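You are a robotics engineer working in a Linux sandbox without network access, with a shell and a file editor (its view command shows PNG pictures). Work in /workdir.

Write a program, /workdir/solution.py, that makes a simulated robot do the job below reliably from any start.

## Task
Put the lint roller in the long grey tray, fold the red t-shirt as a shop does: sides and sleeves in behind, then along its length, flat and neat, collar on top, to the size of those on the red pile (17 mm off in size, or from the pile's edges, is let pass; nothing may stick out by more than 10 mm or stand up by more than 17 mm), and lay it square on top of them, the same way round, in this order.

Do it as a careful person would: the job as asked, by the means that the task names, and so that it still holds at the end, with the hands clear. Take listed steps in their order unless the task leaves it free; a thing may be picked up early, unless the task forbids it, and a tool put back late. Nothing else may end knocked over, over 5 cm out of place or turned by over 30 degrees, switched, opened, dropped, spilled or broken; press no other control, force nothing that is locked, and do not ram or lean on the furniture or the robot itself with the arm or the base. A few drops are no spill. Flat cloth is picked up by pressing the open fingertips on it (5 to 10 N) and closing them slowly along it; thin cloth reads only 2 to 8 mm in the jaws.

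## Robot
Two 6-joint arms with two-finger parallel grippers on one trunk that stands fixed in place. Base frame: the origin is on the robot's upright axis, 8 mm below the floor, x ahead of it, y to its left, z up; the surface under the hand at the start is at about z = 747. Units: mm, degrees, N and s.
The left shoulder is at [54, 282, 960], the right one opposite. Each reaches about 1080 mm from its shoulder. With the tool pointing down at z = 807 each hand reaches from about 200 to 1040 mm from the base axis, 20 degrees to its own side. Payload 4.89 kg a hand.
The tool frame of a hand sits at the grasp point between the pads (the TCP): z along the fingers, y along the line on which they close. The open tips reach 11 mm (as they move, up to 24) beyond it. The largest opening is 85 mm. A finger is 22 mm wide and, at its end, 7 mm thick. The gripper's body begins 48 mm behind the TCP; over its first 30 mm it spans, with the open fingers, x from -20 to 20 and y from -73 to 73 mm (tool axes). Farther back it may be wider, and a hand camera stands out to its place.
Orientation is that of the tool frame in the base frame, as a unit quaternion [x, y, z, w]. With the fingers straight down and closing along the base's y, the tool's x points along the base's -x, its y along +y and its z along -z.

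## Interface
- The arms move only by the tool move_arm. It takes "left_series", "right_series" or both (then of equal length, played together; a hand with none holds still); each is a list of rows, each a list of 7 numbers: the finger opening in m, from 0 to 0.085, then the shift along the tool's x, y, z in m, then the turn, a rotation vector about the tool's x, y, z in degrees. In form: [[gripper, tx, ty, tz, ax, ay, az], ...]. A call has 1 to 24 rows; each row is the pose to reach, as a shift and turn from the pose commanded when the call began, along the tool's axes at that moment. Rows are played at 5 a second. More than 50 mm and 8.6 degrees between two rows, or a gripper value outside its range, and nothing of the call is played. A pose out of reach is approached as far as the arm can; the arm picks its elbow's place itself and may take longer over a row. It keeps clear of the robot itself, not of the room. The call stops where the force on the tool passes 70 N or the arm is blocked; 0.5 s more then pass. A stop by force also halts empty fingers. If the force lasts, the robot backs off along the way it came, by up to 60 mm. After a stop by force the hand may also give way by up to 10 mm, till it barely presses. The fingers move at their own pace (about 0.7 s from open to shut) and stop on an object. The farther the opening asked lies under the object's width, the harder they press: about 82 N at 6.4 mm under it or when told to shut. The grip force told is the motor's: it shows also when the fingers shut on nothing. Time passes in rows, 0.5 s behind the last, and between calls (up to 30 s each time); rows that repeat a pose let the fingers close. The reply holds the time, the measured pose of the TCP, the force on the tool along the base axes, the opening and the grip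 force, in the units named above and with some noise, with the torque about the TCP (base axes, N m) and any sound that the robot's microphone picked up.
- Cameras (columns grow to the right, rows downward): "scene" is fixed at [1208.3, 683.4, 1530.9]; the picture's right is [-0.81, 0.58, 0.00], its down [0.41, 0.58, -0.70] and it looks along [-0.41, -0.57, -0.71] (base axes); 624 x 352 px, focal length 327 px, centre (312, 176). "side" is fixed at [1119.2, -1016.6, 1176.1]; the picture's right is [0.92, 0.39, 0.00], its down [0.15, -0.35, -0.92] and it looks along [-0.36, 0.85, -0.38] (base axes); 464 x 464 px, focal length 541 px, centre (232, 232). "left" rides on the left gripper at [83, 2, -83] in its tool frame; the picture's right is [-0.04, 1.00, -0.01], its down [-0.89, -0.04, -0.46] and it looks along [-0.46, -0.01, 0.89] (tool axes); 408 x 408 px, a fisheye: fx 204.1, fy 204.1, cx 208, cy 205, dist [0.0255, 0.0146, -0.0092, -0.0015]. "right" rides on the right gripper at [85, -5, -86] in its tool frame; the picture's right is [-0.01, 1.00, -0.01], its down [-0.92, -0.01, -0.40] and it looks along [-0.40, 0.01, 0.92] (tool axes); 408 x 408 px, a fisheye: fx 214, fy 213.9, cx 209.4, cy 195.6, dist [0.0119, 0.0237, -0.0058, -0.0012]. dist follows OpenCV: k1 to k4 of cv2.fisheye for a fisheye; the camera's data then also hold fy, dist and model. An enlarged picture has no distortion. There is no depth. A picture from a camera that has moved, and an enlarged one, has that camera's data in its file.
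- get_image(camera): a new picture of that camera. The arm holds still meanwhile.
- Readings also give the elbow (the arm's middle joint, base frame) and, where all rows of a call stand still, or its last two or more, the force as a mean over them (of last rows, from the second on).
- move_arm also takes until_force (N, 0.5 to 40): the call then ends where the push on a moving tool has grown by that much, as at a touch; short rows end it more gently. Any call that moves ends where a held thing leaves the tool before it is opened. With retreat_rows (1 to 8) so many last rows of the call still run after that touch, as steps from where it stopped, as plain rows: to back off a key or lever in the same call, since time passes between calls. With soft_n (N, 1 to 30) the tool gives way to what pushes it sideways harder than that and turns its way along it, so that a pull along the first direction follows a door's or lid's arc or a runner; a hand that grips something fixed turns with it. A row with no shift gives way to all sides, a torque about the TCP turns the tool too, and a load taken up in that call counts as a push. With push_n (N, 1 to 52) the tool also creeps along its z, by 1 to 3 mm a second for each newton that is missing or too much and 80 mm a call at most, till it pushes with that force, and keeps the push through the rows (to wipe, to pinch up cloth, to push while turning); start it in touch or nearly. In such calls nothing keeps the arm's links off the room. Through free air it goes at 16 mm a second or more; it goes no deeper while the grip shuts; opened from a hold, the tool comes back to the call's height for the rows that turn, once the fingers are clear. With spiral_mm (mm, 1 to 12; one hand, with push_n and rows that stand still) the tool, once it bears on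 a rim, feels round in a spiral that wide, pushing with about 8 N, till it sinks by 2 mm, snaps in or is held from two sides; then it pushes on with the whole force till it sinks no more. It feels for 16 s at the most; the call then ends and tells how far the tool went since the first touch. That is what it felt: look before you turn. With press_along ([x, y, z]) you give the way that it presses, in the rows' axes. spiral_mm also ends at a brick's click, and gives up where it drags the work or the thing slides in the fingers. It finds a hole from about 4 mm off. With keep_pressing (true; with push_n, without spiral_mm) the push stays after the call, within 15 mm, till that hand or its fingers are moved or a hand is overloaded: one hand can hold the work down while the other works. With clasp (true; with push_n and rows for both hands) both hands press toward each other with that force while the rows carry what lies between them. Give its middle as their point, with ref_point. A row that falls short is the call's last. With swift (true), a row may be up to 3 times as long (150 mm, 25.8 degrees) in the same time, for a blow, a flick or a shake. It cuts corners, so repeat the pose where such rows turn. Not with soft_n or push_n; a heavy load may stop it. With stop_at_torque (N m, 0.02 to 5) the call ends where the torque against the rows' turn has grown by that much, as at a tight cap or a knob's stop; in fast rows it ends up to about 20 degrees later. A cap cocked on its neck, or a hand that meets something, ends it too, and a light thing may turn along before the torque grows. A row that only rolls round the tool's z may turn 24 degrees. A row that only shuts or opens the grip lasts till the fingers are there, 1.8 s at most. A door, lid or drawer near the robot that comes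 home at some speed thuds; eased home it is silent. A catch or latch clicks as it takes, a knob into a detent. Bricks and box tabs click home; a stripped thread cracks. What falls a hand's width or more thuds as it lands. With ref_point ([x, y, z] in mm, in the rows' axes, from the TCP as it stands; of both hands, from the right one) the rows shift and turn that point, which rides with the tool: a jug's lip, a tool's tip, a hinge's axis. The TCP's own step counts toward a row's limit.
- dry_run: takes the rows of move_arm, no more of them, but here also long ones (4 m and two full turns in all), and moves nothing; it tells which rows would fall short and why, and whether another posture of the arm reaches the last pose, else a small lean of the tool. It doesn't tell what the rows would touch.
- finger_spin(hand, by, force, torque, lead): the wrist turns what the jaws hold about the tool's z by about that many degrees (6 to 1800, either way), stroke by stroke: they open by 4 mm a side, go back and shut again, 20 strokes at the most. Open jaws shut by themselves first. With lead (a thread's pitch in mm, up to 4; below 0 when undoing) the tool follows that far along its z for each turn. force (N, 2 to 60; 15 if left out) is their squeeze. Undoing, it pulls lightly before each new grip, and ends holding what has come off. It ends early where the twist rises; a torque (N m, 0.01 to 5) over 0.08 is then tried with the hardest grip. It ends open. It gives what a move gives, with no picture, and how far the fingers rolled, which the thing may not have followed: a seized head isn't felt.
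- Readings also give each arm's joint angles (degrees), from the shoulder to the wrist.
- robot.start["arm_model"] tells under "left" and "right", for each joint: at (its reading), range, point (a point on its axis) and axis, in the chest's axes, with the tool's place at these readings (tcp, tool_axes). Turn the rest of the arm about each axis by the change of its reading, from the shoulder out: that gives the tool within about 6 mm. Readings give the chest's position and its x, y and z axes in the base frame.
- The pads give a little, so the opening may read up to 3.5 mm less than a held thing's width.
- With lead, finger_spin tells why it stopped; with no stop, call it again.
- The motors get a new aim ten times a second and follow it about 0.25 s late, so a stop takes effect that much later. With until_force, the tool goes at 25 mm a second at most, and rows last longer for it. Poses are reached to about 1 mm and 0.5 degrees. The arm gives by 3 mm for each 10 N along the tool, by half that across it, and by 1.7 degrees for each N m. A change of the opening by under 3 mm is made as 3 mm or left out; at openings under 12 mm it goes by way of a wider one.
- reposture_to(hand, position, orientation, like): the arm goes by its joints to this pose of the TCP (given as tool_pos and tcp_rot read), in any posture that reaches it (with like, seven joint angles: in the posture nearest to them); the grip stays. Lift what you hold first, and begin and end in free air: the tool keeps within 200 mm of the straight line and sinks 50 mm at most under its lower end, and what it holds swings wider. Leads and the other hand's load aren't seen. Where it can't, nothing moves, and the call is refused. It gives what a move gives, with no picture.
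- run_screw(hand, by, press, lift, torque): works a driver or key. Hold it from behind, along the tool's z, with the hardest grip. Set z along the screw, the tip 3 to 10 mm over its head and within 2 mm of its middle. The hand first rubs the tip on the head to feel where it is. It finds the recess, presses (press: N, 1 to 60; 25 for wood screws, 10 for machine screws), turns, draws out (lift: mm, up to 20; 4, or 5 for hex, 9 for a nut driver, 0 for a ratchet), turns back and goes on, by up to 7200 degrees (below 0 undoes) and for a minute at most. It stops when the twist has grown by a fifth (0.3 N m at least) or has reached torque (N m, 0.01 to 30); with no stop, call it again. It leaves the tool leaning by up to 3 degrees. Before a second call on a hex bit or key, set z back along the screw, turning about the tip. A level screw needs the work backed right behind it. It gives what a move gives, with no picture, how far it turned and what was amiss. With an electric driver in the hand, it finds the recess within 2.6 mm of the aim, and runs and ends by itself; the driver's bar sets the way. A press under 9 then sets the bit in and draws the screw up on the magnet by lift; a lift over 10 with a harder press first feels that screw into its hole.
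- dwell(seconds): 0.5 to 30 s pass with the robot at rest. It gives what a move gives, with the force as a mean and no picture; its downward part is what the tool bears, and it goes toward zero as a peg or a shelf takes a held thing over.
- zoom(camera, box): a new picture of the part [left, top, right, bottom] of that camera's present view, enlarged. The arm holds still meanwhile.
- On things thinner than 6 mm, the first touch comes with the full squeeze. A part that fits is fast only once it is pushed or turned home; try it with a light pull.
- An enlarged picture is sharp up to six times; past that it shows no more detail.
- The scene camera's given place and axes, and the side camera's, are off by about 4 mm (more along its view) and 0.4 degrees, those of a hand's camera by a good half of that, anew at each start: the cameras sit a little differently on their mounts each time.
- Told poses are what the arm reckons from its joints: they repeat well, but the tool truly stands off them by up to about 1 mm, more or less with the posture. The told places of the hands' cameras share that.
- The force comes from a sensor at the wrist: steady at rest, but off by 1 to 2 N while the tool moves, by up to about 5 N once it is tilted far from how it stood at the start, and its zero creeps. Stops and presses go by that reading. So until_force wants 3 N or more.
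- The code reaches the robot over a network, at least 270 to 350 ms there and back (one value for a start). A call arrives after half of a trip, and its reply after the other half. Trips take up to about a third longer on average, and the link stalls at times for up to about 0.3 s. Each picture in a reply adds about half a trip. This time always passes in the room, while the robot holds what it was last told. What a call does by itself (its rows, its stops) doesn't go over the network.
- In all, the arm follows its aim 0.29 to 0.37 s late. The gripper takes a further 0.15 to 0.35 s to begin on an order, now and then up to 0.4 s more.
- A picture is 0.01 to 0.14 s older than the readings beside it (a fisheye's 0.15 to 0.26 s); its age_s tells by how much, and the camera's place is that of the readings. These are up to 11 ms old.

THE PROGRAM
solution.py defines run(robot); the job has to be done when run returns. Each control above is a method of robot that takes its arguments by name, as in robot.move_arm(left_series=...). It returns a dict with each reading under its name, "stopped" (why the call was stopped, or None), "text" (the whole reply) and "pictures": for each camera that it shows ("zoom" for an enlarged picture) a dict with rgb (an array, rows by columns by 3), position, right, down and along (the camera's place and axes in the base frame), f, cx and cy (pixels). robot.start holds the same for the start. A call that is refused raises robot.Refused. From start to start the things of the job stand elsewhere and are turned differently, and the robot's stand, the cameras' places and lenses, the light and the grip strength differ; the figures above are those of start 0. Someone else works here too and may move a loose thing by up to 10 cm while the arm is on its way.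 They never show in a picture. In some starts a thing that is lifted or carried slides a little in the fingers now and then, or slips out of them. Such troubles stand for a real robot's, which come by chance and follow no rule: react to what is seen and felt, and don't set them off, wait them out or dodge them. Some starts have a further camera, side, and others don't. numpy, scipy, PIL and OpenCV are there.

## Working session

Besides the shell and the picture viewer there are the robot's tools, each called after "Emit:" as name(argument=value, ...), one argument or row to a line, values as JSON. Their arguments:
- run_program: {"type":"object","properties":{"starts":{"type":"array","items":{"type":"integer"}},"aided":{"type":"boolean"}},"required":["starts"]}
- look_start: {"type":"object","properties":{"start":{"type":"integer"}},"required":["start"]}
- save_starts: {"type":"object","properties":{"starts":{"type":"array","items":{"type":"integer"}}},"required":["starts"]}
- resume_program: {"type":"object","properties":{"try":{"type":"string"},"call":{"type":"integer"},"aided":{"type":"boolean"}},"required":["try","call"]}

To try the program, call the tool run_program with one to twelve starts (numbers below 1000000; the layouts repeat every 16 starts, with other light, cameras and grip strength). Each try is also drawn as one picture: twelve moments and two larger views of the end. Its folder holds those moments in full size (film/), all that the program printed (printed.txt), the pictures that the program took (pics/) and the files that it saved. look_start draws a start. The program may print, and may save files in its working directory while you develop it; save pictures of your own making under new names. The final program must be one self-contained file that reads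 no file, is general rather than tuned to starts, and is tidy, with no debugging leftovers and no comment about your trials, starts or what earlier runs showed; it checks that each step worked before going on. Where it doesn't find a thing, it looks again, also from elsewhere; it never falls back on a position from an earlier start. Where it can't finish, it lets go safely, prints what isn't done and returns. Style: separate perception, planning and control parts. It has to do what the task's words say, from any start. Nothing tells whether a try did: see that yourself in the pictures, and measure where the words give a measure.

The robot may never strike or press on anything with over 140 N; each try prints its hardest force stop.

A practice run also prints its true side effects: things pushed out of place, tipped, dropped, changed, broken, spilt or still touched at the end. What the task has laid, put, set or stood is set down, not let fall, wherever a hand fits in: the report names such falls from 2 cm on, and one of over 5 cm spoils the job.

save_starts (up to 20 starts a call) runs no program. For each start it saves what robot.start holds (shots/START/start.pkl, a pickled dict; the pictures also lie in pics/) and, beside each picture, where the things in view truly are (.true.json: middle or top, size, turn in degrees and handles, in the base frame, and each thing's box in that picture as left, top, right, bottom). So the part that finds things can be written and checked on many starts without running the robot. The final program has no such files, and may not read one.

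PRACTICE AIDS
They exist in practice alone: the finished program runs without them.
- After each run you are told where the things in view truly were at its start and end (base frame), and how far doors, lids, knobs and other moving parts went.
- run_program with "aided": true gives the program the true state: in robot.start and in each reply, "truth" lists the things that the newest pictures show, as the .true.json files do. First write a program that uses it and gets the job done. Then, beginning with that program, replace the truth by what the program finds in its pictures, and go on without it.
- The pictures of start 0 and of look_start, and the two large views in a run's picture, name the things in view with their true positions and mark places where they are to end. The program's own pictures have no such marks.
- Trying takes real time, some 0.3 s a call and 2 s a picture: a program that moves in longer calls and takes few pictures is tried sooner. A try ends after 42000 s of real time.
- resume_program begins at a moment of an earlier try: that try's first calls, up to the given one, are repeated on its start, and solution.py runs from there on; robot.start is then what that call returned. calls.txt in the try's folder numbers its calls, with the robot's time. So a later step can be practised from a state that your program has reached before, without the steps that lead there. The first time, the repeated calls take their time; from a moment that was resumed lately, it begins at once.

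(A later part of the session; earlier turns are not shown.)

```bash
cd /workdir; sed -n 480,952p dev/core.py
```

```text
                  ((corner, hem_u + UPTURNED_HEM * hem_upturned, hem_v), (sleeve, shoulder_u, shoulder_v))]


def sweep(hand, pinch, u, ways, strip, side, lean):
    """One hand's pinch, lift, way out, way back and way off the cloth for the side folds."""
    def pose(frame, along, across, height, tilt):
        rot = leaned(leaned(pointing_down(frame.yaw), frame.u, lean), -side * frame.v, tilt)
        return leaning_to_reach(hand, frame.at(along, side * across, height), rot, -SIDE[hand] * frame.v,
                                20 if height > 120 else 0)

    start = resting_at(pinch.at(), pose(pinch, 0, 0, 55, 0).rot, 30)
    lift = [pose(pinch, 0, -5, 40, 0), pose(pinch, 0, -20, 150, 0), pose(strip, u, 75, 310, 0)]
    out, back, off = ([pose(strip, u, *step) for step in way] for way in (*ways, SWEEP_OFF))
    return start, lift + out[:1], out[1:], back, off


def side_fold_plans(shirt, pile):
    """Frames for the strip, each with the hands' sweeps; first those in which the hands lean the least."""
    side, pinches = pinch_points(shirt)
    hem = shirt.frame.moved(-CUT_MIDDLE)
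    least_y = pile.frame.y + pile.width / 2 + PILE_CLEARANCE
    strips = [hem.moved(abs(turn), shift, turn) for shift in range(-120, 181, 20) for turn in (-7, 0, 7)]
    strips = sorted((strip for strip in strips if strip.at(200)[1] > least_y),
                    key=lambda strip: abs(strip.at(200)[1] - 20) + 4 * abs(strip.yaw - pile.frame.yaw))
    for leans in ((0, 26), (12, 26), (12, 30), (18, 34), (22, 38), (26, 42)):
        for strip, far in itertools.product(strips[:16], SIDE):
            try:
                plans = {hand: sweep(hand, *pinch, ways[1:], strip, side, lean) for hand, pinch, ways, lean
                         in zip((OTHER[far], far), pinches, (HEM_SWEEP, SHOULDER_SWEEP), leans)}
            except Trouble:
                continue
            if np.linalg.norm(wrist_of(plans['left'][0]) - wrist_of(plans['right'][0])) > WRIST_CLEARANCE:
                yield strip, plans


def abreast(hand, frame, lean, tilt):
    """The tool closing along a frame, its camera outward and its fingers swung inward and ahead."""
    side = SIDE[hand]
    return leaned(leaned(pointing_down(frame.yaw - 90 * side), -side * frame.v, lean), frame.u, tilt)


def way_abreast(hand, frame, lean, steps):
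    return [leaning_to_reach(hand, frame.at(u, SIDE[hand] * WAIST_PINCH[1], height),
                             abreast(hand, frame, lean, tilt), frame.u, min(40, 80 - tilt))
            for u, height, tilt in steps]


def plan_length_fold(strip):
    """Each hand's pinch at the strip's waist, and its ways up and down."""
    hem = strip.frame.moved(-strip.length / 2)
    return {hand: (resting_at(hem.at(WAIST_PINCH[0], side * WAIST_PINCH[1], 1), abreast(hand, hem, WAIST_LEAN, 0), 50),
                   *(way_abreast(hand, hem, WAIST_LEAN, steps) for steps in (FOLD_UP, FOLD_DOWN)))
            for hand, side in SIDE.items()}


def plan_landing(pile):
    """The hands' inward lean and their ways down to the pile, begun as far ahead as both reach."""
    for farthest, lean in itertools.product(range(CARRY_DOWN[0][0], 0, -10), (20, 28, 36)):
        steps = [(min(u, farthest - 4 * number), *rest) for number, (u, *rest) in enumerate(CARRY_DOWN)]
        try:
            return lean, {hand: way_abreast(hand, pile, lean, steps) for hand in SIDE}
        except Trouble:
            continue
    raise Trouble('the pile lies out of reach')


def plan_carry(packet, pile):
    """Each hand's bite on the fold of the folded shirt, and its ways up, over and down."""
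    lean, landing = plan_landing(pile.frame)
    depth, tilt, opening = FOLD_BITE
    top = (CARRY_UP[-1][0], pile.frame.z - packet.frame.z + CARRY_DOWN[0][1], CARRY_UP[-1][2])
    return {hand: (resting_at(packet.frame.at(depth - packet.length / 2, side * WAIST_PINCH[1], 0.5),
                              abreast(hand, packet.frame, lean, tilt), opening),
                   way_abreast(hand, packet.frame, lean, (*CARRY_UP, top)), landing[hand][:1], landing[hand][1:])
            for hand, side in SIDE.items()}


def stage(plans, index):
    return {hand: plan[index] for hand, plan in plans.items()}


# ----------------------------------------------------------------------------------------------
# Control
# ----------------------------------------------------------------------------------------------

class Arms:
    """Moves the hands through poses in the base frame, and keeps their latest readings."""
    ROWS_PER_SECOND, MOST_ROWS, TURN_RATE = 5, 23, 39.0

    def __init__(self, robot):
        self.robot = robot
        self.reading = robot.start
        self.grip = {hand: min(OPEN, self.gap(hand)) for hand in SIDE}

    def pose(self, hand):
        return Pose(np.array(self.reading[f'{hand}_tool_pos'], float),
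                    Rotation.from_quat(self.reading[f'{hand}_tcp_rot']), self.grip[hand])

    def gap(self, hand):
        return self.reading[f'{hand}_finger_gap']

    def push(self, hand):
        return self.reading[f'{hand}_ft_force'][2]

    def series(self, rows):
        """Each hand's poses as shifts and turns from where it is."""
        series = {}
        for hand, poses in rows.items():
            tcp, rot, _ = self.pose(hand)
            series[f'{hand}_series'] = [[pose.grip / 1000, *(rot.inv().apply(pose.tcp - tcp) / 1000).tolist(),
                                         *(rot.inv() * pose.rot).as_rotvec(degrees=True).tolist()] for pose in poses]
        return series

    def could_follow(self, ways):
        return 'short' not in self.robot.dry_run(**self.series(ways))['text']

    def play(self, rows, **options):
        """Plays each hand's poses as rows; tells whether a touch that was asked for ended them."""
        count = len(next(iter(rows.values())))
        for part in np.array_split(np.arange(count), -(-count // self.MOST_ROWS)):
            poses = {hand: rows[hand][max(0, part[0] - 1):part[-1] + 1] for hand in rows}
            self.reading = self.robot.move_arm(**self.series(poses), **options)
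            self.grip.update({hand: poses[hand][-1].grip for hand in poses})
            stopped = self.reading['stopped']
            if stopped and 'left the tool' in stopped:
                raise Slipped('what the hand held slipped out')
            if stopped and 'until_force' in options:
                return True
            if stopped:
                raise Trouble(f'the arm was stopped: {stopped}')
            if any(np.linalg.norm(self.pose(hand).tcp - poses[hand][-1].tcp) > 15 for hand in poses):
                raise FellShort('a hand fell short of its way')
        return False

    def follow(self, ways, speed=225.0, **options):
        """Moves the hands together, at an even pace, through equally many poses each."""
        ways = {hand: [self.pose(hand), *way] for hand, way in ways.items()}
        legs = np.max([[max(np.linalg.norm(b.tcp - a.tcp) / speed,
                            np.degrees((a.rot.inv() * b.rot).magnitude()) / self.TURN_RATE, 1e-3)
                        for a, b in zip(way, way[1:])] for way in ways.values()], 0)
        times = np.r_[0, np.cumsum(legs)]
        ticks = np.linspace(0, times[-1], int(np.ceil(times[-1] * self.ROWS_PER_SECOND)) + 1)[1:]
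        rows = {}
        for hand, way in ways.items():
            tcps = np.stack([np.interp(ticks, times, axis) for axis in np.array([pose.tcp for pose in way]).T], 1)
            rots = Slerp(times, Rotation.concatenate([pose.rot for pose in way]))(ticks)
            rows[hand] = [Pose(tcps[i], rots[i], way[leg].grip) for i, leg in enumerate(np.searchsorted(times, ticks))]
        return self.play(rows, **options)

    def travel(self, goals, clear):
        """Takes empty hands to their goals, keeping the TCP above the height `clear` on the way."""
        def raised(hand, pose):
            return within_reach(hand, pose.shifted((clear - pose.tcp[2]) * UP)) if pose.tcp[2] < clear else pose

        ways = {}
        for hand, goal in goals.items():
            start, end = raised(hand, self.pose(hand)), raised(hand, goal)
            turns = [(pose.rot * pointing_down(0).inv()).as_rotvec() for pose in (start, end)]
            halfway = Pose((start.tcp + end.tcp) / 2, Rotation.from_rotvec(np.mean(turns, 0)) * pointing_down(0),
                           goal.grip)
            ways[hand] = [start, halfway, end, goal]
        try:
            self.follow(ways)
        except FellShort:
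            if len(goals) == 1:
                raise
            for hand in sorted(goals, key=lambda hand: -SIDE[hand] * goals[hand].tcp[1]):
                self.travel({hand: goals[hand]}, clear)

    def feel_down(self, hand, depth):
        """Lowers a hand till it touches; gives its fingertips' height, or None if it met nothing."""
        touched = self.follow({hand: [self.pose(hand).shifted(-depth * UP)]}, 22, until_force=4)
        tcp, rot, _ = self.pose(hand)
        return tcp[2] - tip_depth(rot, self.gap(hand)) if touched else None

    def set_grip(self, hand, grip):
        self.grip[hand] = grip
        self.reading = self.robot.move_arm(**{f'{hand}_series': [[grip / 1000, 0, 0, 0, 0, 0, 0]] * 2})

    def pinch(self, poses, press):
        """Presses the open fingertips on cloth and shuts them; gives the gaps that remain."""
        self.follow({hand: [pose.shifted(12 * UP)] for hand, pose in poses.items()})
        unloaded = {hand: self.push(hand) for hand in poses}
        poses = {hand: pose.shifted(-press * UP) for hand, pose in poses.items()}
        self.play({hand: [pose.shifted(up * UP) for up in (6.5, 2.5, 0.7, 0)] for hand, pose in poses.items()})
        for _ in range(3):
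            missing = {hand: 5 - (self.push(hand) - unloaded[hand]) for hand in poses}
            if all(-5 < force < 2.5 for force in missing.values()):
                break
            poses = {hand: pose.shifted(-0.3 * missing[hand] * UP) for hand, pose in poses.items()}
            self.play({hand: [pose] for hand, pose in poses.items()})
        self.play({hand: [self.pose(hand).shifted(up * UP, 0) for up in (0.5, 1.0, 1.5)] for hand in poses})
        return {hand: self.gap(hand) for hand in poses}

    def bite(self, poses, ahead):
        """Slides the lower fingers under a fold and shuts the hands; gives the gaps that remain."""
        self.follow({hand: [pose.shifted(12 * UP - 16 * ahead), pose.shifted(-16 * ahead), pose]
                     for hand, pose in poses.items()}, 60)
        self.play({hand: [pose.shifted(step * ahead, 0) for step in (0.5, 1.0, 1.5)] for hand, pose in poses.items()})
        return {hand: self.gap(hand) for hand in poses}

    def let_go(self, hands, opening, retreat=(5, 15, 35, 60)):
        """Opens the fingers a little and draws them back along themselves."""
        self.play({hand: [self.pose(hand).shifted(self.pose(hand).rot.apply([0, 0, -back]), opening)
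                          for back in (0.6, 1.2, 1.8, 2.4, *retreat)] for hand in hands})


class Eyes:
    """Finds things with the cameras, moving the hands to where they see them well."""
    WORK = Frame(770, 0, 747)
    STATIONS = ((690, 330), (600, 150), (720, 470), (520, 380))

    def __init__(self, robot, arms):
        self.robot, self.arms = robot, arms
        self.table = self.WORK.z

    def picture(self, camera):
        return self.robot.get_image(camera=camera)['pictures'][camera]

    def close_view(self, hand, frame, radius):
        """What the hand's camera shows about a place, enlarged where that adds detail."""
        camera = self.picture(hand)
        size = np.array(camera['rgb'].shape[1::-1])
        corners = project(camera, frame.at(radius * np.array([1, 1, -1, -1, 1, -1, 0, 0]),
                                           radius * np.array([1, -1, 1, -1, 0, 0, 1, -1])))
        low, high = np.clip(corners.min(0), 0, size), np.clip(corners.max(0), 0, size)
        if 20 < min(high - low) and max(high - low) < 0.65 * size[0]:
            camera = self.robot.zoom(camera=hand, box=[int(edge) for edge in (*low, *high)])['pictures']['zoom']
        return TopView(camera, frame, radius, radius)

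    def move_over(self, places, height):
        """Brings the cameras of some hands over places; a hand without a place stands aside."""
        goals = {hand: viewpoint(hand, Frame(*places[hand][:2], self.table), height) if hand in places
                 else parked(hand, self.table) for hand in SIDE}
        self.arms.travel(goals, self.table + 150)

    def survey(self, station):
        self.move_over({hand: (station[0], side * station[1]) for hand, side in SIDE.items()}, 440)
        return [self.picture(hand) for hand in SIDE]

    def spot(self, finder, level, cameras):
        """Roughly where a thing is on the whole table, or None."""
        found = [finder(TopView(camera, self.WORK._replace(z=self.table + level), 380, 690, 2.0)) for camera in cameras]
        ranked = [(not thing.whole, thing.frame.distance(camera['position']), thing.frame)
                  for thing, camera in zip(found, cameras) if thing]
        return min(ranked)[2] if ranked else None

    def hints(self, finder, level, last_seen):
        """Places to look for a thing at: where it was last, then where other views show it."""
        yield last_seen
        for station in self.STATIONS:
            yield self.spot(finder, level, self.survey(station))
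        yield self.spot(finder, level, [self.picture('scene')])

    def locate(self, name, finder, last_seen, level, radius, height):
        """A thing measured from right above, its outline taken to lie `level` over the table."""
        for place in self.hints(finder, level, last_seen):
            for _ in range(3 if place else 0):
                hand = 'left' if place.y > 0 else 'right'
                self.move_over({hand: (place.x - 0.14 * radius, place.y)}, height)
                thing = finder(self.close_view(hand, Frame(place.x, place.y, self.table + level), radius))
                if thing and thing.whole and thing.frame.distance(place) < 50:
                    return thing._replace(frame=thing.frame._replace(z=self.table))
                place = thing.frame if thing else self.spot(finder, level, [self.picture(hand)])
                if place is None:
                    break
        raise Trouble(f'the {name} was not found')


class Job:
    """The steps of the task, each checked before the next begins."""

    def __init__(self, robot):
        self.arms = Arms(robot)
        self.eyes = Eyes(robot, self.arms)
        self.seen = {}
        self.table_felt = False
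        self.shirt = self.pile = self.strip = self.packet = None
        # For each thing: its finder, its outline's level, the radius to view and the camera's height.
        self.things = {
            'lint roller': (find_roller, 24, 170, 300),
            'tray': (find_tray, 22, 185, 340),
            'shirt': (find_shirt, 3, 330, 440),
            'pile': (lambda view: find_folded(view, (180, 300), (640, -1000)), 52, 160, 390),
            'strip': (lambda view: find_folded(view, (370, 490), self.seen['strip']), 8, 290, 420),
            'folded shirt': (lambda view: find_folded(view, (170, 310), self.seen['folded shirt']), 20, 165, 340),
            'stack': (lambda view: find_folded(view, (170, 330), self.pile.frame), 76, 160, 400),
        }

    @property
    def table(self):
        return self.eyes.table

    def locate(self, name):
        finder, *view = self.things[name]
        thing = self.eyes.locate(name, finder, self.seen.get(name), *view)
        self.seen[name] = thing.frame
        return thing

    def look_around(self):
        cameras = self.eyes.survey(Eyes.STATIONS[0])
        self.eyes.table = table_height(*cameras, Eyes.WORK)
        for name in ('lint roller', 'tray', 'shirt', 'pile'):
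            self.seen[name] = self.eyes.spot(*self.things[name][:2], cameras)
        self.shirt = self.locate('shirt')

    # The lint roller

    def stow_roller(self):
        """Puts the roller in the tray; where the tray's hand cannot reach it, the other one brings it nearer."""
        tray, tray_stays = self.locate('tray'), False
        for _ in range(12):
            roller = self.locate('lint roller')
            if roller.frame.distance(tray.frame) < tray.length / 2 and lies_in(roller, self.locate('tray')):
                return
            tray_hand = 'left' if tray.frame.y > 0 else 'right'
            turn = 180 * (abs(wrap(roller.frame.yaw - 10 * SIDE[tray_hand])) > 90)
            hold = roller.frame.moved(ROLL_BALANCE * roller.length, 0, turn)
            ahead = -hold.local(roller.frame.at())[0]
            hand = tray_hand if can_take(tray_hand, hold) else OTHER[tray_hand]
            try:
                if not self.pick_roller(hand, roller, hold):
                    continue
                if hand != tray_hand:
                    self.lay_roller(hand, relay_place(self.shirt, hand, ahead))
                    continue
                if self.roller_to_tray(hand, hold, tray, ahead, tray_stays):
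                    continue
            except Slipped:
                self.seen['lint roller'] = Frame(*self.arms.pose(hand).tcp)
                self.arms.set_grip(hand, 60)
            former, tray = tray, self.locate('tray')
            tray_stays = tray.frame.distance(former.frame) < 8
        raise Trouble('the lint roller would not go into the tray')

    def pick_roller(self, hand, roller, hold):
        """Takes the roller where it balances and lifts it; tells whether the hand has it."""
        arms = self.arms
        arms.travel({hand: roll_pose(hand, hold, 70, OPEN), OTHER[hand]: parked(OTHER[hand], self.table)},
                    self.table + 94)
        again = find_roller(TopView(self.eyes.picture(hand), hold._replace(z=self.table + 26), 200, 200))
        if again is None:
            return False
        along, across = roller.frame.local(again.frame.at((HANDLE_SHARE - 1) * again.length / 2))
        if np.hypot(along + (1 - HANDLE_SHARE) * roller.length / 2, across) > 18:
            return False
        arms.follow({hand: [roll_pose(hand, hold, 52, 68)]}, 80)
        support = arms.feel_down(hand, 80)
        arms.follow({hand: [arms.pose(hand).shifted(9 * UP)]})
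        arms.set_grip(hand, 0)
        held = 30 < arms.gap(hand) < 58
        if held and support is not None and not self.table_felt:
            self.eyes.table, self.table_felt = support, True
        if held:
            self.carry_roller(hand, [arms.pose(hand).shifted(CARRY_HEIGHT * UP)], 100)
        else:
            arms.set_grip(hand, 68)
            arms.follow({hand: [arms.pose(hand).shifted(60 * UP)]})
        return held

    def carry_roller(self, hand, way, speed=180):
        try:
            self.arms.follow({hand: way}, speed)
        finally:
            if self.arms.gap(hand) < 10:
                raise Slipped('the lint roller slipped out')

    def lay_roller(self, hand, place):
        """Sets the held roller down at a place by touch, and lets go of it."""
        place = place._replace(z=self.table)
        self.carry_roller(hand, [roll_pose(hand, place, 5 + CARRY_HEIGHT)])
        for _ in range(2):
            touch = self.arms.feel_down(hand, CARRY_HEIGHT + 10)
            if touch is None or touch < self.table + 18:
                break
        self.arms.set_grip(hand, max(40, self.arms.gap(hand)) + 15)
        self.arms.follow({hand: [self.arms.pose(hand).shifted(60 * UP)]}, 150)
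        self.seen['lint roller'] = place

    def roller_to_tray(self, hand, origin, tray, ahead, tray_stays):
        """Brings the roller in past the pile; takes it back to `origin` if the tray has been moved."""
        place = tray.frame.moved(ahead)._replace(z=self.table)
        gate = Frame(min(place.x, 900), place.y - 280 * SIDE[hand], self.table, place.yaw)
        halfway = Frame(*(origin.at() + gate.at()) / 2)
        way = [within_reach(hand, tips_at(frame.at(height=5 + CARRY_HEIGHT), pointing_down(frame.yaw)))
               for frame in (halfway, gate) if (origin.y - gate.y) * SIDE[hand] < 0]
        self.carry_roller(hand, way + [roll_pose(hand, place, 5 + CARRY_HEIGHT)])
        rim = tray._replace(frame=tray.frame._replace(z=self.table + 22))
        arrived = tray_stays or tray_lies_at(self.eyes.picture(hand), rim)
        if way and not arrived:
            self.carry_roller(hand, way[::-1])
        self.lay_roller(hand, place if arrived else origin)
        return arrived

    # The shirt

    def take_cloth(self, poses, least_gap, press):
        """Pinches cloth with both hands, pressing deeper each time that one gets too little."""
        for attempt in range(3):
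            self.arms.travel({hand: pose.shifted(50 * UP) for hand, pose in poses.items()}, self.table + 70)
            if min(self.arms.pinch(poses, press + attempt).values()) > least_gap:
                return
            self.arms.let_go(poses, next(iter(poses.values())).grip)
        raise Trouble('the fingers did not get hold of the cloth')

    def carry_cloth(self, ways, speed):
        self.arms.follow(ways, speed)
        if min(self.arms.gap(hand) for hand in ways) < 0.8:
            raise Slipped('the cloth slipped out of the fingers')

    def fold_sides(self):
        """Lifts the shirt by one fold line and lays it down to and fro, so that both sides end behind."""
        self.pile = self.locate('pile')
        shirt = self.locate('shirt')
        options = side_fold_plans(shirt._replace(frame=shirt.frame._replace(z=self.table + 2)), self.pile)
        self.stand_clear()
        for place, plans in options:
            if self.arms.could_follow({hand: [plan[0], *itertools.chain(*plan[1:])] for hand, plan in plans.items()}):
                break
        else:
            raise Trouble('the shirt lies out of reach')
        self.take_cloth(stage(plans, 0), 1.5, 0.5)
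        for index, speed in ((1, 220), (2, 150), (3, 110)):
            self.carry_cloth(stage(plans, index), speed)
        self.arms.let_go(SIDE, 22, ())
        self.arms.follow({hand: [pose._replace(grip=22) for pose in way] for hand, way in stage(plans, 4).items()}, 100)
        self.seen['strip'] = place.moved(220)
        self.strip = self.locate('strip')

    def fold_length(self):
        """Lifts the strip by its waist and lays it down toward the robot, the hem's half underneath."""
        plans = plan_length_fold(self.strip._replace(frame=self.strip.frame._replace(z=self.table + 2)))
        self.take_cloth(stage(plans, 0), 3, 1)
        for index, speed in ((1, 150), (2, 130)):
            self.carry_cloth(stage(plans, index), speed)
        self.arms.let_go(SIDE, 30)
        self.seen['folded shirt'] = self.strip.frame
        self.packet = self.locate('folded shirt')

    def measure_pile(self):
        pile = self.locate('pile')
        hand = 'left' if pile.frame.y > 0 else 'right'
        self.arms.travel({hand: tips_at(pile.frame.at(height=85), pointing_down(0), 40)}, self.table + 110)
        top = self.arms.feel_down(hand, 70)
        if top is None:
            raise Trouble('the top of the pile was not felt')
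        self.pile = pile._replace(frame=pile.frame._replace(z=top))

    def stack(self):
        """Carries the folded shirt by both side edges and lays it on the pile."""
        self.measure_pile()
        self.eyes.move_over({}, 0)
        plans = plan_carry(self.packet, self.pile)
        self.take_cloth(stage(plans, 0), 4, 0)
        for index, speed in ((1, 120), (2, 200), (3, 70)):
            self.carry_cloth(stage(plans, index), speed)
        self.arms.let_go(SIDE, 30)
        self.arms.travel({'left': parked('left', self.table)}, self.table + 170)
        self.seen['stack'] = self.pile.frame
        return self.locate('stack')

    def stand_clear(self):
        self.eyes.move_over({}, 0)


def run(robot):
    job = Job(robot)
    job.look_around()
    job.stow_roller()
    job.fold_sides()
    job.fold_length()
    job.stack()
    job.stand_clear()
```

```bash
cd /workdir; cat solution.py; cat dev/wrap.py; cat dev/d.py; cat dev/st.py; cat dev/m.py
```

```text
import sys; sys.path.insert(0,'/workdir/dev')
from wrap import *
from t_reach2 import biting
# waist v, twist ; second grip
VAR={240:(34,0,'F'),242:(34,12,'F'),245:(44,15,'F'),253:(34,12,'S'),247:(34,0,'S'),248:(44,15,'S'),
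     252:(44,15,'F'),254:(34,12,'F'),244:(34,0,'S'),246:(44,15,'S'),249:(34,0,'F'),251:(34,12,'S')}
@guarded
def run(robot):
    N=start_no(); w,twist,grip=var=VAR[N]; log('VAR',var)
    j=Dev(robot); A=j.arms; j.look_around(); j.stow_roller(); log('table felt',j.table)
    j.measure_pile(); pile=j.pile; P=pile.frame
    j.fold_sides(); j.pile=pile
    near=lambda K:'left' if K.y>0 else 'right'
    hem=j.strip.frame._replace(z=j.table+2).moved(-j.strip.length/2)
    k=(208-37.5)/183
    def W(steps):
        return {h:[leaning_to_reach(h,hem.at(u,s*w,z),abreast(h,hem,20+twist,t),hem.u) for u,z,t in steps] for h,s in SIDE.items()}
    j.take_cloth({h:resting_at(hem.at(208,s*w,1),abreast(h,hem,20,0),75) for h,s in SIDE.items()},3,1)
    j.carry_cloth(W([(u,z*k,t) for u,z,t in FOLD_UP]),150); j.snap('up',hem.at(380,0,100),170); j.rep('up',hem.moved(380))
    j.carry_cloth(W([(305,192*k,15),(240,165*k,15),(178,105*k,20),(148,48*k,32),(135,17,40)]),130); log(' gaps',[A.gap(h) for h in SIDE])
    A.let_go(SIDE,30); j.seen['folded shirt']=j.strip.frame; j.packet=j.locate('folded shirt'); K=j.packet.frame
    j.stereo('k',K,near(K))
    plans={}; ahead={}; slide=25 if grip=='F' else 45
    for h,s in SIDE.items():
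        if grip=='S':
            def way(F,steps):
                out=[]
                for u,z,tau,ph in steps:
                    u0=u
                    while not reaches(h,p:=tips_at(F.at(u,40*s,z),biting(h,F,75,tau,ph))):
                        if ph>25: ph-=3
                        else: u-=2
                    out.append(p)
                    if u!=u0: log('   clipped',h,u0,u,z,tau,ph)
                return out
            ahead[h]=K.moved(turn=-s*75).u; p=80; t0=100
            plans[h]=(resting_at(K.at(38-j.packet.length/2,40*s,.5),biting(h,K,75,52,0),55),
                way(K,((-70,50,62,10),(-40,105,75,p*.6),(10,165,85,p*.9),(40,205,88,p),(40,P.z-K.z+220,88,p))),way(P,((t0+25,215,88,p),)),
                way(P,((t0+22,184,88,p),(t0,164,88,p),(t0/2,151,88,p),(8,127,88,p*.9),(-36,84,80,p*.6),(-65,40,72,p*.3),(-76,12,64,3))))
        else:
            def way(F,steps):
                out=[]
                for u,z,t in steps:
                    u0=u
                    while not reaches(h,p:=tips_at(F.at(u,34*s,z),abreast(h,F,32,t))):
                        if t<78: t+=2
                        else: u-=2
                    out.append(p)
                    if u!=u0: log('   clipped',h,u0,u,z,t)
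                return out
            ahead[h]=K.u
            plans[h]=(resting_at(K.at(32-j.packet.length/2,34*s,.5),abreast(h,K,24,42),55),
                way(K,((-75,50,42),(-42,108,45),(10,168,50),(40,210,55),(40,P.z-K.z+228,60))),way(P,((102,225,60),)),
                way(P,((98,192,60),(74,172,60),(38,158,58),(5,133,54),(-42,88,48),(-72,42,43),(-82,15,40))))
    st=stage(plans,0); j.stand_clear()
    A.travel({h:p.shifted(45*UP-slide*ahead[h]) for h,p in st.items()},j.table+150)
    A.follow({h:[p.shifted(12*UP-slide*ahead[h]),p.shifted(-slide*ahead[h]),p] for h,p in st.items()},60)
    A.play({h:[p.shifted(k*ahead[h],0) for k in (.5,1,1.5)] for h,p in st.items()})
    log(' bite',[A.gap(h) for h in SIDE],[A.push(h) for h in SIDE]); j.snap('bite',K.at(-50,0,20),150)
    j.carry_cloth(stage(plans,1),150); j.carry_cloth(stage(plans,2),180)
    j.snap('hang',P.at(60,0,110),220); j.rep('hang',P)
    j.carry_cloth(stage(plans,3),120); log(' gaps',[A.gap(h) for h in SIDE])
    j.snap('down',P.at(0,0,10),170); j.rep('down',P)
    A.let_go(SIDE,30,(5,15,35,60) if grip=='F' else (5,15,35,55,75)); A.travel({'left':parked('left',j.table)},j.table+170)
    j.seen['stack']=P; j.locate('stack'); j.final('END'); j.stereo('p',P); j.snap('end',P.at(),150)
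"""development harness: logs calls, truth and pictures"""
import os,time,pickle,traceback,numpy as np,cv2
import core
from core import *
T0=time.time()
def log(*a):
    with open('log.txt','a') as f: print(*a,file=f)
def start_no(): return int(os.getcwd().split('start')[-1].split('_')[0])
def r(x,n=0): 
    x=np.round(np.array(x,float),n); return (x.astype(int) if n==0 else x).tolist()
class Proxy:
    def __init__(s,robot):
        s.robot=robot; s.start=robot.start; s.Refused=robot.Refused; s.truth={}; s.n=0; s.lastpic=None; s.note(robot.start)
    def note(s,rep):
        for t in sorted(rep.get('truth') or [],key=lambda t:t.get('centre',[0,0,0])[2]): s.truth[t['name']]=t
    def __getattr__(s,name):
        f=getattr(s.robot,name)
        def call(**kw):
            rep=f(**kw); s.note(rep); s.n+=1
            for k,c in (rep.get('pictures') or {}).items():
                s.lastpic=c; pickle.dump((c,dict(s.truth)),open(f'c{s.n:03d}_{kw.get("camera")}_{k}.pkl','wb'))
            if name=='dry_run' and 'short' in rep['text']: log(' dry',rep['text'][:260].replace('\n',' '))
            if name=='move_arm':
                with open('moves.txt','a') as o:
                    print(s.n,f"[{rep['t']:.0f}] rt{time.time()-T0:.0f}",*[f"{h[0]}:{r(rep[h+'_tool_pos'],1)} g{rep[h+'_finger_gap']} F{rep[h+'_ft_force']}" for h in SIDE if h+'_series' in kw],rep['stopped'] or '',[l[:300] for l in rep['text'].split('\n') if 'short' in l] or '',*[(k,rep[k]) for k in rep if 'short' in k or 'sound' in k or 'heard' in k],file=o)
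            return rep
        return call
def rect(c,frame,hl,hw,step=1.):
    u,v=np.meshgrid(np.arange(hl,-hl,-step),np.arange(hw,-hw,-step),indexing='ij')
    return cv2.remap(c['rgb'],project(c,frame.at(u,v)).astype(np.float32)-.5,None,cv2.INTER_CUBIC)[...,::-1]
class Dev(Job):
    def __init__(s,robot):
        s.p=Proxy(robot); Job.__init__(s,s.p); s.k=0
        pinch=s.arms.pinch
        def p2(*a,**k):
            g=pinch(*a,**k); log(' pinch',g); return g
        s.arms.pinch=p2
    def locate(s,name):
        t=Job.locate(s,name); s.k+=1
        tn={'tray':'long grey tray','shirt':'red t-shirt','pile':'folded red t-shirt','lint roller':'lint roller'}.get(name)
        tr=s.p.truth.get(tn)
        log(f"[{s.arms.reading['t']:.0f}] #{s.p.n} rt{time.time()-T0:.0f}",name,r(t.frame,1),*([r(t.length),r(t.width)] if name!='shirt' else []),*(['true',tr['centre'],tr.get('yaw')] if tr else []))
        if name in('strip','folded shirt','stack'):
            log('   widths',r(t.widths[::3]),'out',r(t.sticks_out)); s.rep(name,t.frame)
        if name not in('pile',): cv2.imwrite(f"t{s.k:02d}_{name.split()[0]}.png",rect(s.p.lastpic,Frame(t.frame.x,t.frame.y,s.table+s.things[name][1]),s.things[name][2]-20,min(s.things[name][2]-20,150 if name=='strip' else 999)))
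        return t
    def rep(s,tag,frame):
        t=s.p.truth.get('red t-shirt')
        if not t: return
        f=lambda q:r([*frame.local(q),q[2]-frame.z])
        log('  ',tag,'own',[f(q) for q in t['own_corners']],'neck',f(t['neck']),'mid',f(t['centre']),'top',r(t['top_z']-frame.z),'corn',[f(q)[:2] for q in t['corners']])
    def stereo(s,tag,P,hand='right'):
        cs=[]
        for v in (-40,40):
            s.arms.travel({hand:viewpoint(hand,P.moved(-10,v),300),OTHER[hand]:parked(OTHER[hand],s.table)},P.z+100)
            s.eyes.close_view(hand,P._replace(z=P.z+20),130); cs.append(s.p.lastpic)
        pickle.dump((cs,P),open(f'stereo_{tag}.pkl','wb'))
    def final(s,tag):
        t=s.p.truth['folded red t-shirt']; s.rep(tag,Frame(*t['centre'][:2],t['foot_top_z'][1],t['yaw']+90))
    def peek(s,tag,frame):
        s.p.get_image(camera='scene'); s.rep(tag,frame)
    def snap(s,name,p,rad=170,cams=('side','scene'),n=1):
        for cam in [c for c in cams if c in s.p.start['pictures']][:n]:
            c=s.p.start['pictures'][cam]; h,w=c['rgb'].shape[:2]
            u=project(c,p); k=rad*c['f']/np.linalg.norm(np.array(p)-c['position']); kv=k*h/w
            if w>h: k*=1.3;kv*=1.3
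            k=min(k,w/2);kv=min(kv,h/2); u=np.clip(u,[k,kv],[w-k,h-kv])
            q=s.p.zoom(camera=cam,box=[int(u[0]-k),int(u[1]-kv),int(u[0]+k),int(u[1]+kv)])
            cv2.imwrite(f'v_{name}_{cam}.png',q['pictures']['zoom']['rgb'][...,::-1])
def guarded(f):
    def run(robot):
        try: f(robot)
        except Exception: log(traceback.format_exc()); print('EXC')
    return run
import sys,glob,re,ast
for d in sorted(glob.glob(f'runs/{sys.argv[1]}_*')):
    out=['== '+d.split('start')[-1]]; cur=''
    for l in open(d+'/log.txt'):
        l=l.strip().replace(', ',',')
        if l.startswith('VAR'): out[0]+=' '+l[4:]
        elif m:=re.match(r'\[\d+\] #\d+ rt\d+ (strip|folded shirt|stack) (\[.*\]) (\d+)',l): cur=m[1]; L=m[3]
        elif l.startswith('widths'):
            w=ast.literal_eval(l.split()[1]); w=[w[0],w[len(w)//2],w[-1]] if cur=='strip' else w
            out.append(f' {cur[:5]} L{L} {w}'.replace(', ',','))
        elif m:=re.match(r'(strip|folded shirt|END|PAT) own (\S+) neck (\S+) mid (\S+) top (\d+) corn (\S+)',l):
            own=ast.literal_eval(m[2]); c=ast.literal_eval(m[6])
            if m[1]=='strip': out[-1]+=f' neck v{ast.literal_eval(m[3])[1]} top{m[5]}'
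            elif m[1]=='PAT': out[-1]+=f' pat{m[5]}'
            else: out[-1]+=f' hem{own[0][:2]}{own[1][:2]} neck{ast.literal_eval(m[3])[:2]} top{m[5]}'.replace(', ',',')+(f' corn{c}'.replace(', ',',') if m[1]=='END' else '')
        elif l.startswith('pinch'): out[-1]+=' g'+'/'.join(re.findall(r'[\d.]+',l))
        elif l.startswith('bite') and 'own' not in l: out[-1]+=' '+l.split('] ')[0]+']'
        elif l.startswith(('core.','clipped','dry','note','solution.')) or 'Error' in l: out.append('  !'+l[:150])
    print('\n'.join(out))
import sys,glob,pickle,time,re; sys.path.insert(0,'/workdir/dev')
from wrap import *
from mont import mont
def relief(cs,P,hl=135,hw=120,hs=np.arange(-6,62,1.5)):
    u,v=np.meshgrid(np.arange(hl,-hl,-1.),np.arange(hw,-hw,-1.),indexing='ij')
    gs=[np.log(c['rgb'].astype(np.float32).sum(-1)+10) for c in cs]
    S=[]
    B=lambda x,s:cv2.GaussianBlur(x,(0,0),s)
    for h in hs:
        a,b=[cv2.remap(g,project(c,P.at(u,v,h)).astype(np.float32)-.5,None,cv2.INTER_LINEAR) for g,c in zip(gs,cs)]
        a,b=[B(x,.8)-B(x,2.5) for x in (a,b)]
        a,b=[x/np.sqrt(B(x*x,2)+1e-5) for x in (a,b)]
        S.append(B(a*b,5))
    S=ndimage.gaussian_filter1d(np.array(S),1,axis=0); H=hs[S.argmax(0)]; Q=S.max(0)
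    H=ndimage.median_filter(H,7)
    pts=P.at(u,v); pts[...,2]+=H
    im=cv2.remap(cs[0]['rgb'],project(cs[0],pts).astype(np.float32)-.5,None,cv2.INTER_LINEAR)[...,::-1]
    return H,Q,im
def show(f):
    cs,P=pickle.load(open(f,'rb')); H,Q,im=relief(cs,P)
    red=(im[...,2].astype(int)-im[...,1])>0.2*im[...,2]; red=ndimage.binary_fill_holes(red)
    ok=(Q>0.3)&red
    col=cv2.applyColorMap(np.uint8(np.clip(H/50,0,1)*255),cv2.COLORMAP_TURBO); col[~ok]=0
    for lv in (10,20,30,40):
        m=(H>lv)&ok; col[m&~ndimage.binary_erosion((H>lv))]=255 if lv>=30 else 90
    inn=ndimage.binary_erosion(ok,iterations=3)
    t='%s med%.0f p90 %.0f max%.0f'%(f.split('start')[-1].replace('stereo_','')[:-4],*np.percentile(H[inn],[50,90,99.7]))
    cv2.putText(col,t,(2,12),0,0.42,(255,255,255),1)
    return np.vstack([im,col])
if __name__=='__main__':
    ims=[show(f) for f in sys.argv[2:]]
    cv2.imwrite('dev/a.png',mont(ims,int(sys.argv[1])))
#!/usr/bin/env python3
# usage: m.py out ncols scale files...
import sys,cv2,numpy as np,os
sys.path.insert(0,'/workdir/dev')
from mont import mont
out,n,sc=sys.argv[1],int(sys.argv[2]),float(sys.argv[3])
ims=[]
for f in sys.argv[4:]:
    i=cv2.imread(f)
    if i is None: continue
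    i=cv2.resize(i,None,fx=sc,fy=sc,interpolation=cv2.INTER_AREA if sc<1 else cv2.INTER_CUBIC)
    p=f.split('/'); lab=(p[1].split('start')[-1]+':' if p[0]=='runs' else '')+os.path.basename(f)[:-4]
    cv2.putText(i,lab,(3,13),0,0.45,(0,0,0),3);cv2.putText(i,lab,(3,13),0,0.45,(0,255,0),1)
    ims.append(i)
o=mont(ims,n);cv2.imwrite(out,o);print(o.shape,len(ims))
```

```bash
cd /workdir; python3 dev/d.py 016; cat dev/t_reach2.py; ls runs/016_*247*
```

```text
== 240 (34,0,'F') g2.8/2.1
 strip L443 [177,171,169] neck v2 top21 g7.7/6.3
 folde L235 [172,165,165,166,167,168,171,170] hem[61,14][66,-17] neck[108,-1] top44 bite [7.3,5.6]
 stack L226 [165,159,160,165,167,169,170,170] hem[81,1][81,-4] neck[112,4] top31 corn[[107,82],[-102,78],[-100,-82],[107,-79]]
== 242 (34,12,'F') g4.1/2.7
 strip L439 [168,169,165] neck v1 top21 g7.7/8.0
 folde L232 [160,156,161,163,166,164,165,162] hem[71,13][61,2] neck[107,-5] top38 bite [6.8,6.5]
  !core.FellShort: a hand fell short of its way
== 244 (34,0,'S')
  !dry right hand would fall short: row 16 (row 16: the arm would meet the other arm; short by 16.0 mm and 1.0 degrees; another posture of the arm reache g3.2/3.5
 strip L428 [172,167,158] neck v6 top23 g7.7/6.7
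 folde L219 [162,157,156,161,168,166,167] hem[78,19][83,-13] neck[103,6] top45
  !clipped left 125 119 215 88 23
  !clipped left 122 118 184 88 23 bite [7.7,5.6]
 stack L249 [152,162,174,183,191,197,200,199] hem[30,46][48,-6] neck[58,47] top32 corn[[37,122],[-152,64],[-124,-71],[78,-48]]
== 245 (44,15,'F') g3.5/3.5
 strip L436 [180,182,172] neck v7 top21 g7.7/8.0
  !core.Trouble: the arm was stopped: stopped in row 13 (right hand): the arm was blocked (forearm on something outside); the commanded pose is now the m
== 246 (44,15,'S') g3.3/3.0
 strip L433 [162,167,158] neck v1 top21 g6.7/5.9
 folde L226 [162,154,153,157,161,159,159,161] hem[50,-2][50,-6] neck[103,1] top42 bite [6.3,7.0]
 stack L242 [156,168,167,166,168,172,173,174] hem[29,22][47,5] neck[106,13] top37 corn[[89,99],[-111,68],[-94,-81],[111,-76]]
== 247 (34,0,'S') g4.0/3.2
 strip L432 [165,162,155] neck v3 top24 g8.0/7.6
 folde L223 [158,157,160,161,164,168,175] hem[94,36][88,-17] neck[98,-6] top45
  !clipped left 125 117 215 88 23
  !clipped left 122 116 184 88 23 bite [7.6,8.0]
 stack L225 [164,167,164,164,169,172,175] hem[94,34][79,-22] neck[94,-9] top39 corn[[-100,78],[-104,-73],[87,-90],[95,69]]
== 248 (44,15,'S') g2.9/3.2
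 strip L440 [173,172,167] neck v9 top23 g5.9/6.5
 folde L237 [170,162,166,170,174,173,173,169] hem[61,-14][61,-16] neck[109,6] top41
  !clipped left 125 65 215 88 23
  !clipped left 122 64 184 88 23
  !clipped left 100 62 164 88 23 bite [7.9,5.9]
 stack L249 [153,171,173,174,181,185,185,183] hem[78,4][61,-18] neck[115,9] top38 corn[[-98,72],[-102,-68],[105,-85],[116,83]]
== 249 (34,0,'F') g3.2/3.6
 strip L433 [180,167,163] neck v3 top25 g6.8/7.9
 folde L218 [158,156,160,164,165,168,169] hem[85,26][87,-24] neck[99,-2] top39 bite [6.1,7.6]
 stack L223 [166,170,172,179,180,182,184] hem[100,26][98,-13] neck[99,6] top29 corn[[88,96],[-101,81],[-98,-74],[95,-74]]
== 251 (34,12,'S') g3.5/3.2
 strip L430 [175,172,166] neck v-1 top22 g8.3/7.2
 folde L220 [163,163,166,170,178,182,183] hem[86,43][91,-12] neck[101,-16] top40
  !clipped left 125 13 215 88 23
  !clipped left 122 12 184 88 23
  !clipped left 100 10 164 88 23
  !clipped left 50.0 10.0 151 88 23 bite [6.7,8.0]
 stack L225 [162,170,174,183,186,193,198] hem[35,34][79,-19] neck[85,22] top43 corn[[65,108],[-124,71],[-93,-73],[96,-65]]
== 252 (44,15,'F') g3.8/3.5
 strip L424 [170,163,156] neck v-14 top25 g7.7/8.0
 folde L217 [164,159,160,172,177,181,169] hem[60,34][89,-14] neck[97,-32] top42 bite [7.7,8.8]
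 stack L231 [168,167,171,175,179,184,184,185] hem[71,26][95,-12] neck[93,-22] top36 corn[[-111,74],[-106,-84],[107,-73],[90,71]]
== 253 (34,12,'S') g3.5/3.2
 strip L433 [176,171,165] neck v2 top20 g8.1/6.7
 folde L215 [156,154,152,157,163,168,170] hem[65,23][86,0] neck[99,2] top38 bite [6.1,7.2]
 stack L238 [165,168,219,221,219,217,213,208] hem[74,24][90,11] neck[102,18] top36 corn[[90,103],[-101,69],[-80,-69],[106,-70]]
== 254 (34,12,'F') g4.1/3.7
 strip L435 [170,170,165] neck v11 top24 g8.1/7.0
 folde L228 [164,159,158,163,165,165,169,170] hem[84,11][54,14] neck[106,11] top41 bite [6.7,6.3]
 stack L231 [162,161,161,167,169,173,176,179] hem[92,-2][63,22] neck[103,6] top42 corn[[-98,78],[-95,-74],[93,-96],[105,83]]
import sys,json,glob; sys.path.insert(0,'/workdir/dev')
from core import *
def biting(hand, frame, azimuth, tilt, pitch):
    side = SIDE[hand]
    way = frame.moved(turn=-side*azimuth)
    rot = leaned(pointing_down(way.yaw + (90 if azimuth>45 else -90)*side), way.u, tilt)
    return leaned(rot, frame.u, -pitch)
def things(n):
    d=json.load(open(glob.glob(f'shots/{n}/pics/*scene.true.json')[0]))
    return d if isinstance(d,list) else d.get('things',d)
if __name__=='__main__':
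  for n in range(16):
    T=things(n); p=max((t for t in T if t['name']=='folded red t-shirt'),key=lambda t:t['centre'][2])
    P=Frame(*p['centre'][:2],p['foot_top_z'][1],p['yaw']+90)
    out=[]
    for hand,az,tilt,pitch in (('left',0,90,90),('left',45,90,90),('left',60,90,90),('left',75,90,90),('left',90,90,90),('left',60,90,60),('left',75,90,60),('left',60,105,90),('left',75,105,90),('left',75,105,110),('right',0,90,110)):
        rot=biting(hand,P,az,tilt,pitch)
        us=[u for u in range(-200,260,2) if reaches(hand,tips_at(P.at(u,62*SIDE[hand],195),rot))]
        out.append(max(us) if us else None)
    print(n,p['centre'],P.yaw,out)
c002_left_left.pkl
c003_right_right.pkl
c005_right_right.pkl
c007_right_right.pkl
c009_left_left.pkl
c010_left_zoom.pkl
c012_left_left.pkl
c014_left_left.pkl
c015_left_zoom.pkl
c017_left_left.pkl
c018_left_zoom.pkl
c020_left_left.pkl
c031_left_left.pkl
c032_left_zoom.pkl
c034_right_right.pkl
c042_right_right.pkl
c049_right_right.pkl
c051_left_left.pkl
c052_left_zoom.pkl
c054_right_right.pkl
c067_right_right.pkl
c069_right_right.pkl
c071_right_right.pkl
c072_right_zoom.pkl
c076_right_right.pkl
c077_right_zoom.pkl
c079_right_right.pkl
c093_left_left.pkl
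c099_side_zoom.pkl
c103_left_left.pkl
c104_left_zoom.pkl
c106_left_left.pkl
c107_left_zoom.pkl
c109_left_left.pkl
c110_left_zoom.pkl
c115_side_zoom.pkl
c118_side_zoom.pkl
c120_side_zoom.pkl
c124_right_right.pkl
c126_right_right.pkl
c127_right_zoom.pkl
c129_right_right.pkl
c130_right_zoom.pkl
c131_side_zoom.pkl
calls.txt
film
film.png
log.txt
moves.txt
pics
printed.txt
solution.py
stereo_k.pkl
stereo_p.pkl
t01_shirt.png
t02_tray.png
t03_lint.png
t04_lint.png
t05_lint.png
t06_tray.png
t07_lint.png
t08_lint.png
t09_tray.png
t12_shirt.png
t13_strip.png
t14_folded.png
t15_stack.png
v_bite_side.png
v_down_side.png
v_end_side.png
v_hang_side.png
v_up_side.png
```

```bash
cd /workdir; diff dev/core_013.py dev/core.py; python3 dev/d.py 013 | grep strip;  python3 dev/d.py 012 | grep strip; python3 dev/d.py 011 | grep strip; ls dev
```

```text
26a27,30
> class FellShort(Trouble):
>     """An arm could not follow its way."""
> 
> 
345,350c349,355
< HEM_SWEEP = ((25, 92),
<              ((205, 370, 0), (145, 345, 0), (45, 290, 0), (-55, 225, 0), (-105, 185, 0)),
<              ((-80, 160, 0), (-50, 135, 3), (-14, 100, 10), (14, 64, 20), (45, 47, 25), (65, 29, 28), (76, 10, 30)))
< SHOULDER_SWEEP = ((412, 86),
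<                   ((198, 370, 0), (138, 345, 0), (38, 290, 0), (-62, 225, 0), (-112, 185, 0)),
<                   ((-98, 158, 0), (-75, 137, 3), (-25, 112, 8), (18, 80, 15), (47, 55, 22), (64, 31, 26), (74, 10, 28)))
---
> HEM_SWEEP = ((25, 89),
>              ((211, 370, 0), (151, 345, 0), (51, 290, 0), (-49, 225, 0), (-99, 185, 0)),
>              ((-75, 160, 0), (-47, 135, 3), (-13, 100, 10), (14, 64, 20), (45, 47, 25), (65, 29, 28), (76, 10, 30)))
> SHOULDER_SWEEP = ((412, 83),
>                   ((204, 370, 0), (144, 345, 0), (44, 290, 0), (-56, 225, 0), (-106, 185, 0)),
>                   ((-93, 158, 0), (-72, 137, 3), (-24, 112, 8), (18, 80, 15), (47, 55, 22), (64, 31, 26), (74, 10, 28)))
> SWEEP_OFF = ((82, 22, 28), (95, 60, 15), (95, 110, 0))
479c484
<     """One hand's pinch, lift, way out and way back for the side folds."""
---
>     """One hand's pinch, lift, way out, way back and way off the cloth for the side folds."""
487,488c492,493
<     out, back = ([pose(strip, u, *step) for step in way] for way in ways)
<     return start, lift + out[:1], out[1:], back
---
>     out, back, off = ([pose(strip, u, *step) for step in way] for way in (*ways, SWEEP_OFF))
>     return start, lift + out[:1], out[1:], back, off
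598a604,605
>             if stopped and 'left the tool' in stopped:
>                 raise Slipped('what the hand held slipped out')
604c611
<                 raise Trouble('a hand fell short of its way')
---
>                 raise FellShort('a hand fell short of its way')
634c641,647
<         self.follow(ways)
---
>         try:
>             self.follow(ways)
>         except FellShort:
>             if len(goals) == 1:
>                 raise
>             for hand in sorted(goals, key=lambda hand: -SIDE[hand] * goals[hand].tcp[1]):
>                 self.travel({hand: goals[hand]}, clear)
668c681
<     def let_go(self, hands, opening):
---
>     def let_go(self, hands, opening, retreat=(5, 15, 35, 60)):
671c684
<                           for back in (0.6, 1.2, 1.8, 2.4, 5, 15, 35, 60)] for hand in hands})
---
>                           for back in (0.6, 1.2, 1.8, 2.4, *retreat)] for hand in hands})
814,816c827
<         support = arms.feel_down(hand, 70)
<         if support is not None and abs(support - self.table) < 9 and not self.table_felt:
<             self.eyes.table, self.table_felt = support, True
---
>         support = arms.feel_down(hand, 80)
819a831,832
>         if held and support is not None and not self.table_felt:
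>             self.eyes.table, self.table_felt = support, True
891c904,905
<         self.arms.let_go(SIDE, 22)
---
>         self.arms.let_go(SIDE, 22, ())
>         self.arms.follow({hand: [pose._replace(grip=22) for pose in way] for hand, way in stage(plans, 4).items()}, 100)
 strip L439 [181,179,174] neck v-3 top19 g5.9/5.9
 strip L440 [176,170,165] neck v-1 top22 g8.0/6.8
 strip L436 [182,182,170] neck v6 top21 g7.2/6.7
 strip L432 [165,167,163] neck v5 top22 g8.0/8.0
 strip L441 [172,175,171] neck v6 top22 g6.8/6.5
 strip L437 [174,170,165] neck v-3 top24 g4.9/4.9
 strip L437 [170,170,165] neck v9 top24 g7.0/7.8
 strip L440 [216,201,192] neck v17 top26 g6.4/4.0
 strip L435 [192,194,186] neck v8 top27 g5.2/6.4
 strip L433 [202,198,187] neck v8 top31 g6.8/6.0
 strip L437 [206,208,193] neck v8 top28 g6.8/7.5
 strip L435 [213,196,188] neck v9 top22 g4.8/6.1
 strip L431 [203,193,185] neck v-10 top26 g6.7/6.7
 strip L433 [198,196,189] neck v3 top23 g6.5/6.5
__pycache__
a.png
b.png
core.py
core_011.py
core_013.py
d.py
exp_008.py
exp_z.py
lib.py
m.py
mont.py
s.sh
scenes0.png
scenes1.png
st.py
t1.py
t_perc.py
t_reach.py
t_reach2.py
t_shirt.py
t_strip.py
t_tray.py
t_tray2.py
t_tray3.py
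truths.py
wrap.py
```

```bash
cd /workdir; grep -n -A8 "^HEM_SWEEP" dev/core_011.py; for b in 011 012 013 014 015; do echo B$b; python3 dev/d.py $b | grep "strip"; done; ls runs | tr '\n' ' '
```

```text
B011
 strip L440 [216,201,192] neck v17 top26 g6.4/4.0
 strip L435 [192,194,186] neck v8 top27 g5.2/6.4
 strip L433 [202,198,187] neck v8 top31 g6.8/6.0
 strip L437 [206,208,193] neck v8 top28 g6.8/7.5
 strip L435 [213,196,188] neck v9 top22 g4.8/6.1
 strip L431 [203,193,185] neck v-10 top26 g6.7/6.7
 strip L433 [198,196,189] neck v3 top23 g6.5/6.5
B012
B013
 strip L439 [181,179,174] neck v-3 top19 g5.9/5.9
 strip L440 [176,170,165] neck v-1 top22 g8.0/6.8
 strip L436 [182,182,170] neck v6 top21 g7.2/6.7
 strip L432 [165,167,163] neck v5 top22 g8.0/8.0
 strip L441 [172,175,171] neck v6 top22 g6.8/6.5
 strip L437 [174,170,165] neck v-3 top24 g4.9/4.9
 strip L437 [170,170,165] neck v9 top24 g7.0/7.8
B014
 strip L443 [179,175,168] neck v3 top20 g6.3/6.3
 strip L437 [176,175,172] neck v0 top22 g6.8/6.8
 strip L429 [170,165,161] neck v3 top22
 strip L436 [180,177,169] neck v4 top21 g6.7/6.4
 strip L431 [172,166,161] neck v-1 top23
 strip L432 [164,164,161] neck v3 top22 g8.0/7.6
 strip L441 [176,175,167] neck v7 top23 g6.5/6.5
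 strip L433 [173,168,160] neck v-3 top22 g6.1/5.1
 strip L442 [185,183,169] neck v-3 top29 g7.3/6.3
 strip L432 [178,173,168] neck v-2 top24 g4.9/5.2
 strip L436 [178,177,171] neck v9 top20 g8.1/7.8
B015
 strip L442 [178,171,167] neck v2 top21 g7.3/6.6
 strip L439 [172,171,166] neck v3 top21 g7.1/6.8
 strip L428 [175,169,159] neck v6 top21 g7.7/6.4
 strip L435 [178,179,171] neck v8 top21 g8.0/7.2
 strip L433 [164,167,160] neck v0 top22 g7.0/7.0
 strip L431 [174,177,166] neck v9 top21 g8.0/7.6
 strip L440 [167,167,163] neck v9 top24 g5.6/5.9
 strip L435 [172,166,160] neck v2 top25 g8.3/7.6
 strip L432 [165,165,158] neck v0 top23 g7.7/6.4
 strip L423 [170,167,157] neck v15 top24 g7.7/7.7
 strip L435 [174,167,163] neck v3 top20 g7.2/7.2
 strip L436 [171,167,160] neck v8 top24 g6.7/6.7
002_start0 002_start3 003_start0 004_start18 004_start2 004_start34 004_start50 005_start114 005_start130 005_start146 005_start162 005_start178 005_start18 005_start2 005_start34 005_start50 005_start66 005_start82 005_start98 006_start18 007_start66 008_start114 008_start130 008_start146 008_start162 008_start178 008_start18 008_start2 008_start34 008_start50 008_start66 008_start82 008_start98 009_start192 009_start195 009_start197 009_start198 009_start200 009_start201 009_start202 009_start203 009_start204 009_start207 010_start208 010_start209 010_start212 010_start213 011_start224 011_start225 011_start227 011_start228 011_start229 011_start230 011_start232 011_start233 011_start234 011_start235 011_start236 011_start239 012_start228 012_start230 012_start232 012_start233 012_start235 012_start236 012_start241 012_start242 013_start240 013_start242 013_start244 013_start245 013_start246 013_start247 013_start248 013_start249 013_start251 013_start252 013_start253 013_start254 014_start240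 014_start242 014_start244 014_start245 014_start246 014_start247 014_start248 014_start249 014_start251 014_start252 014_start253 014_start254 015_start240 015_start242 015_start244 015_start245 015_start246 015_start247 015_start248 015_start249 015_start251 015_start252 015_start253 015_start254 016_start240 016_start242 016_start244 016_start245 016_start246 016_start247 016_start248 016_start249 016_start251 016_start252 016_start253 016_start254 
```

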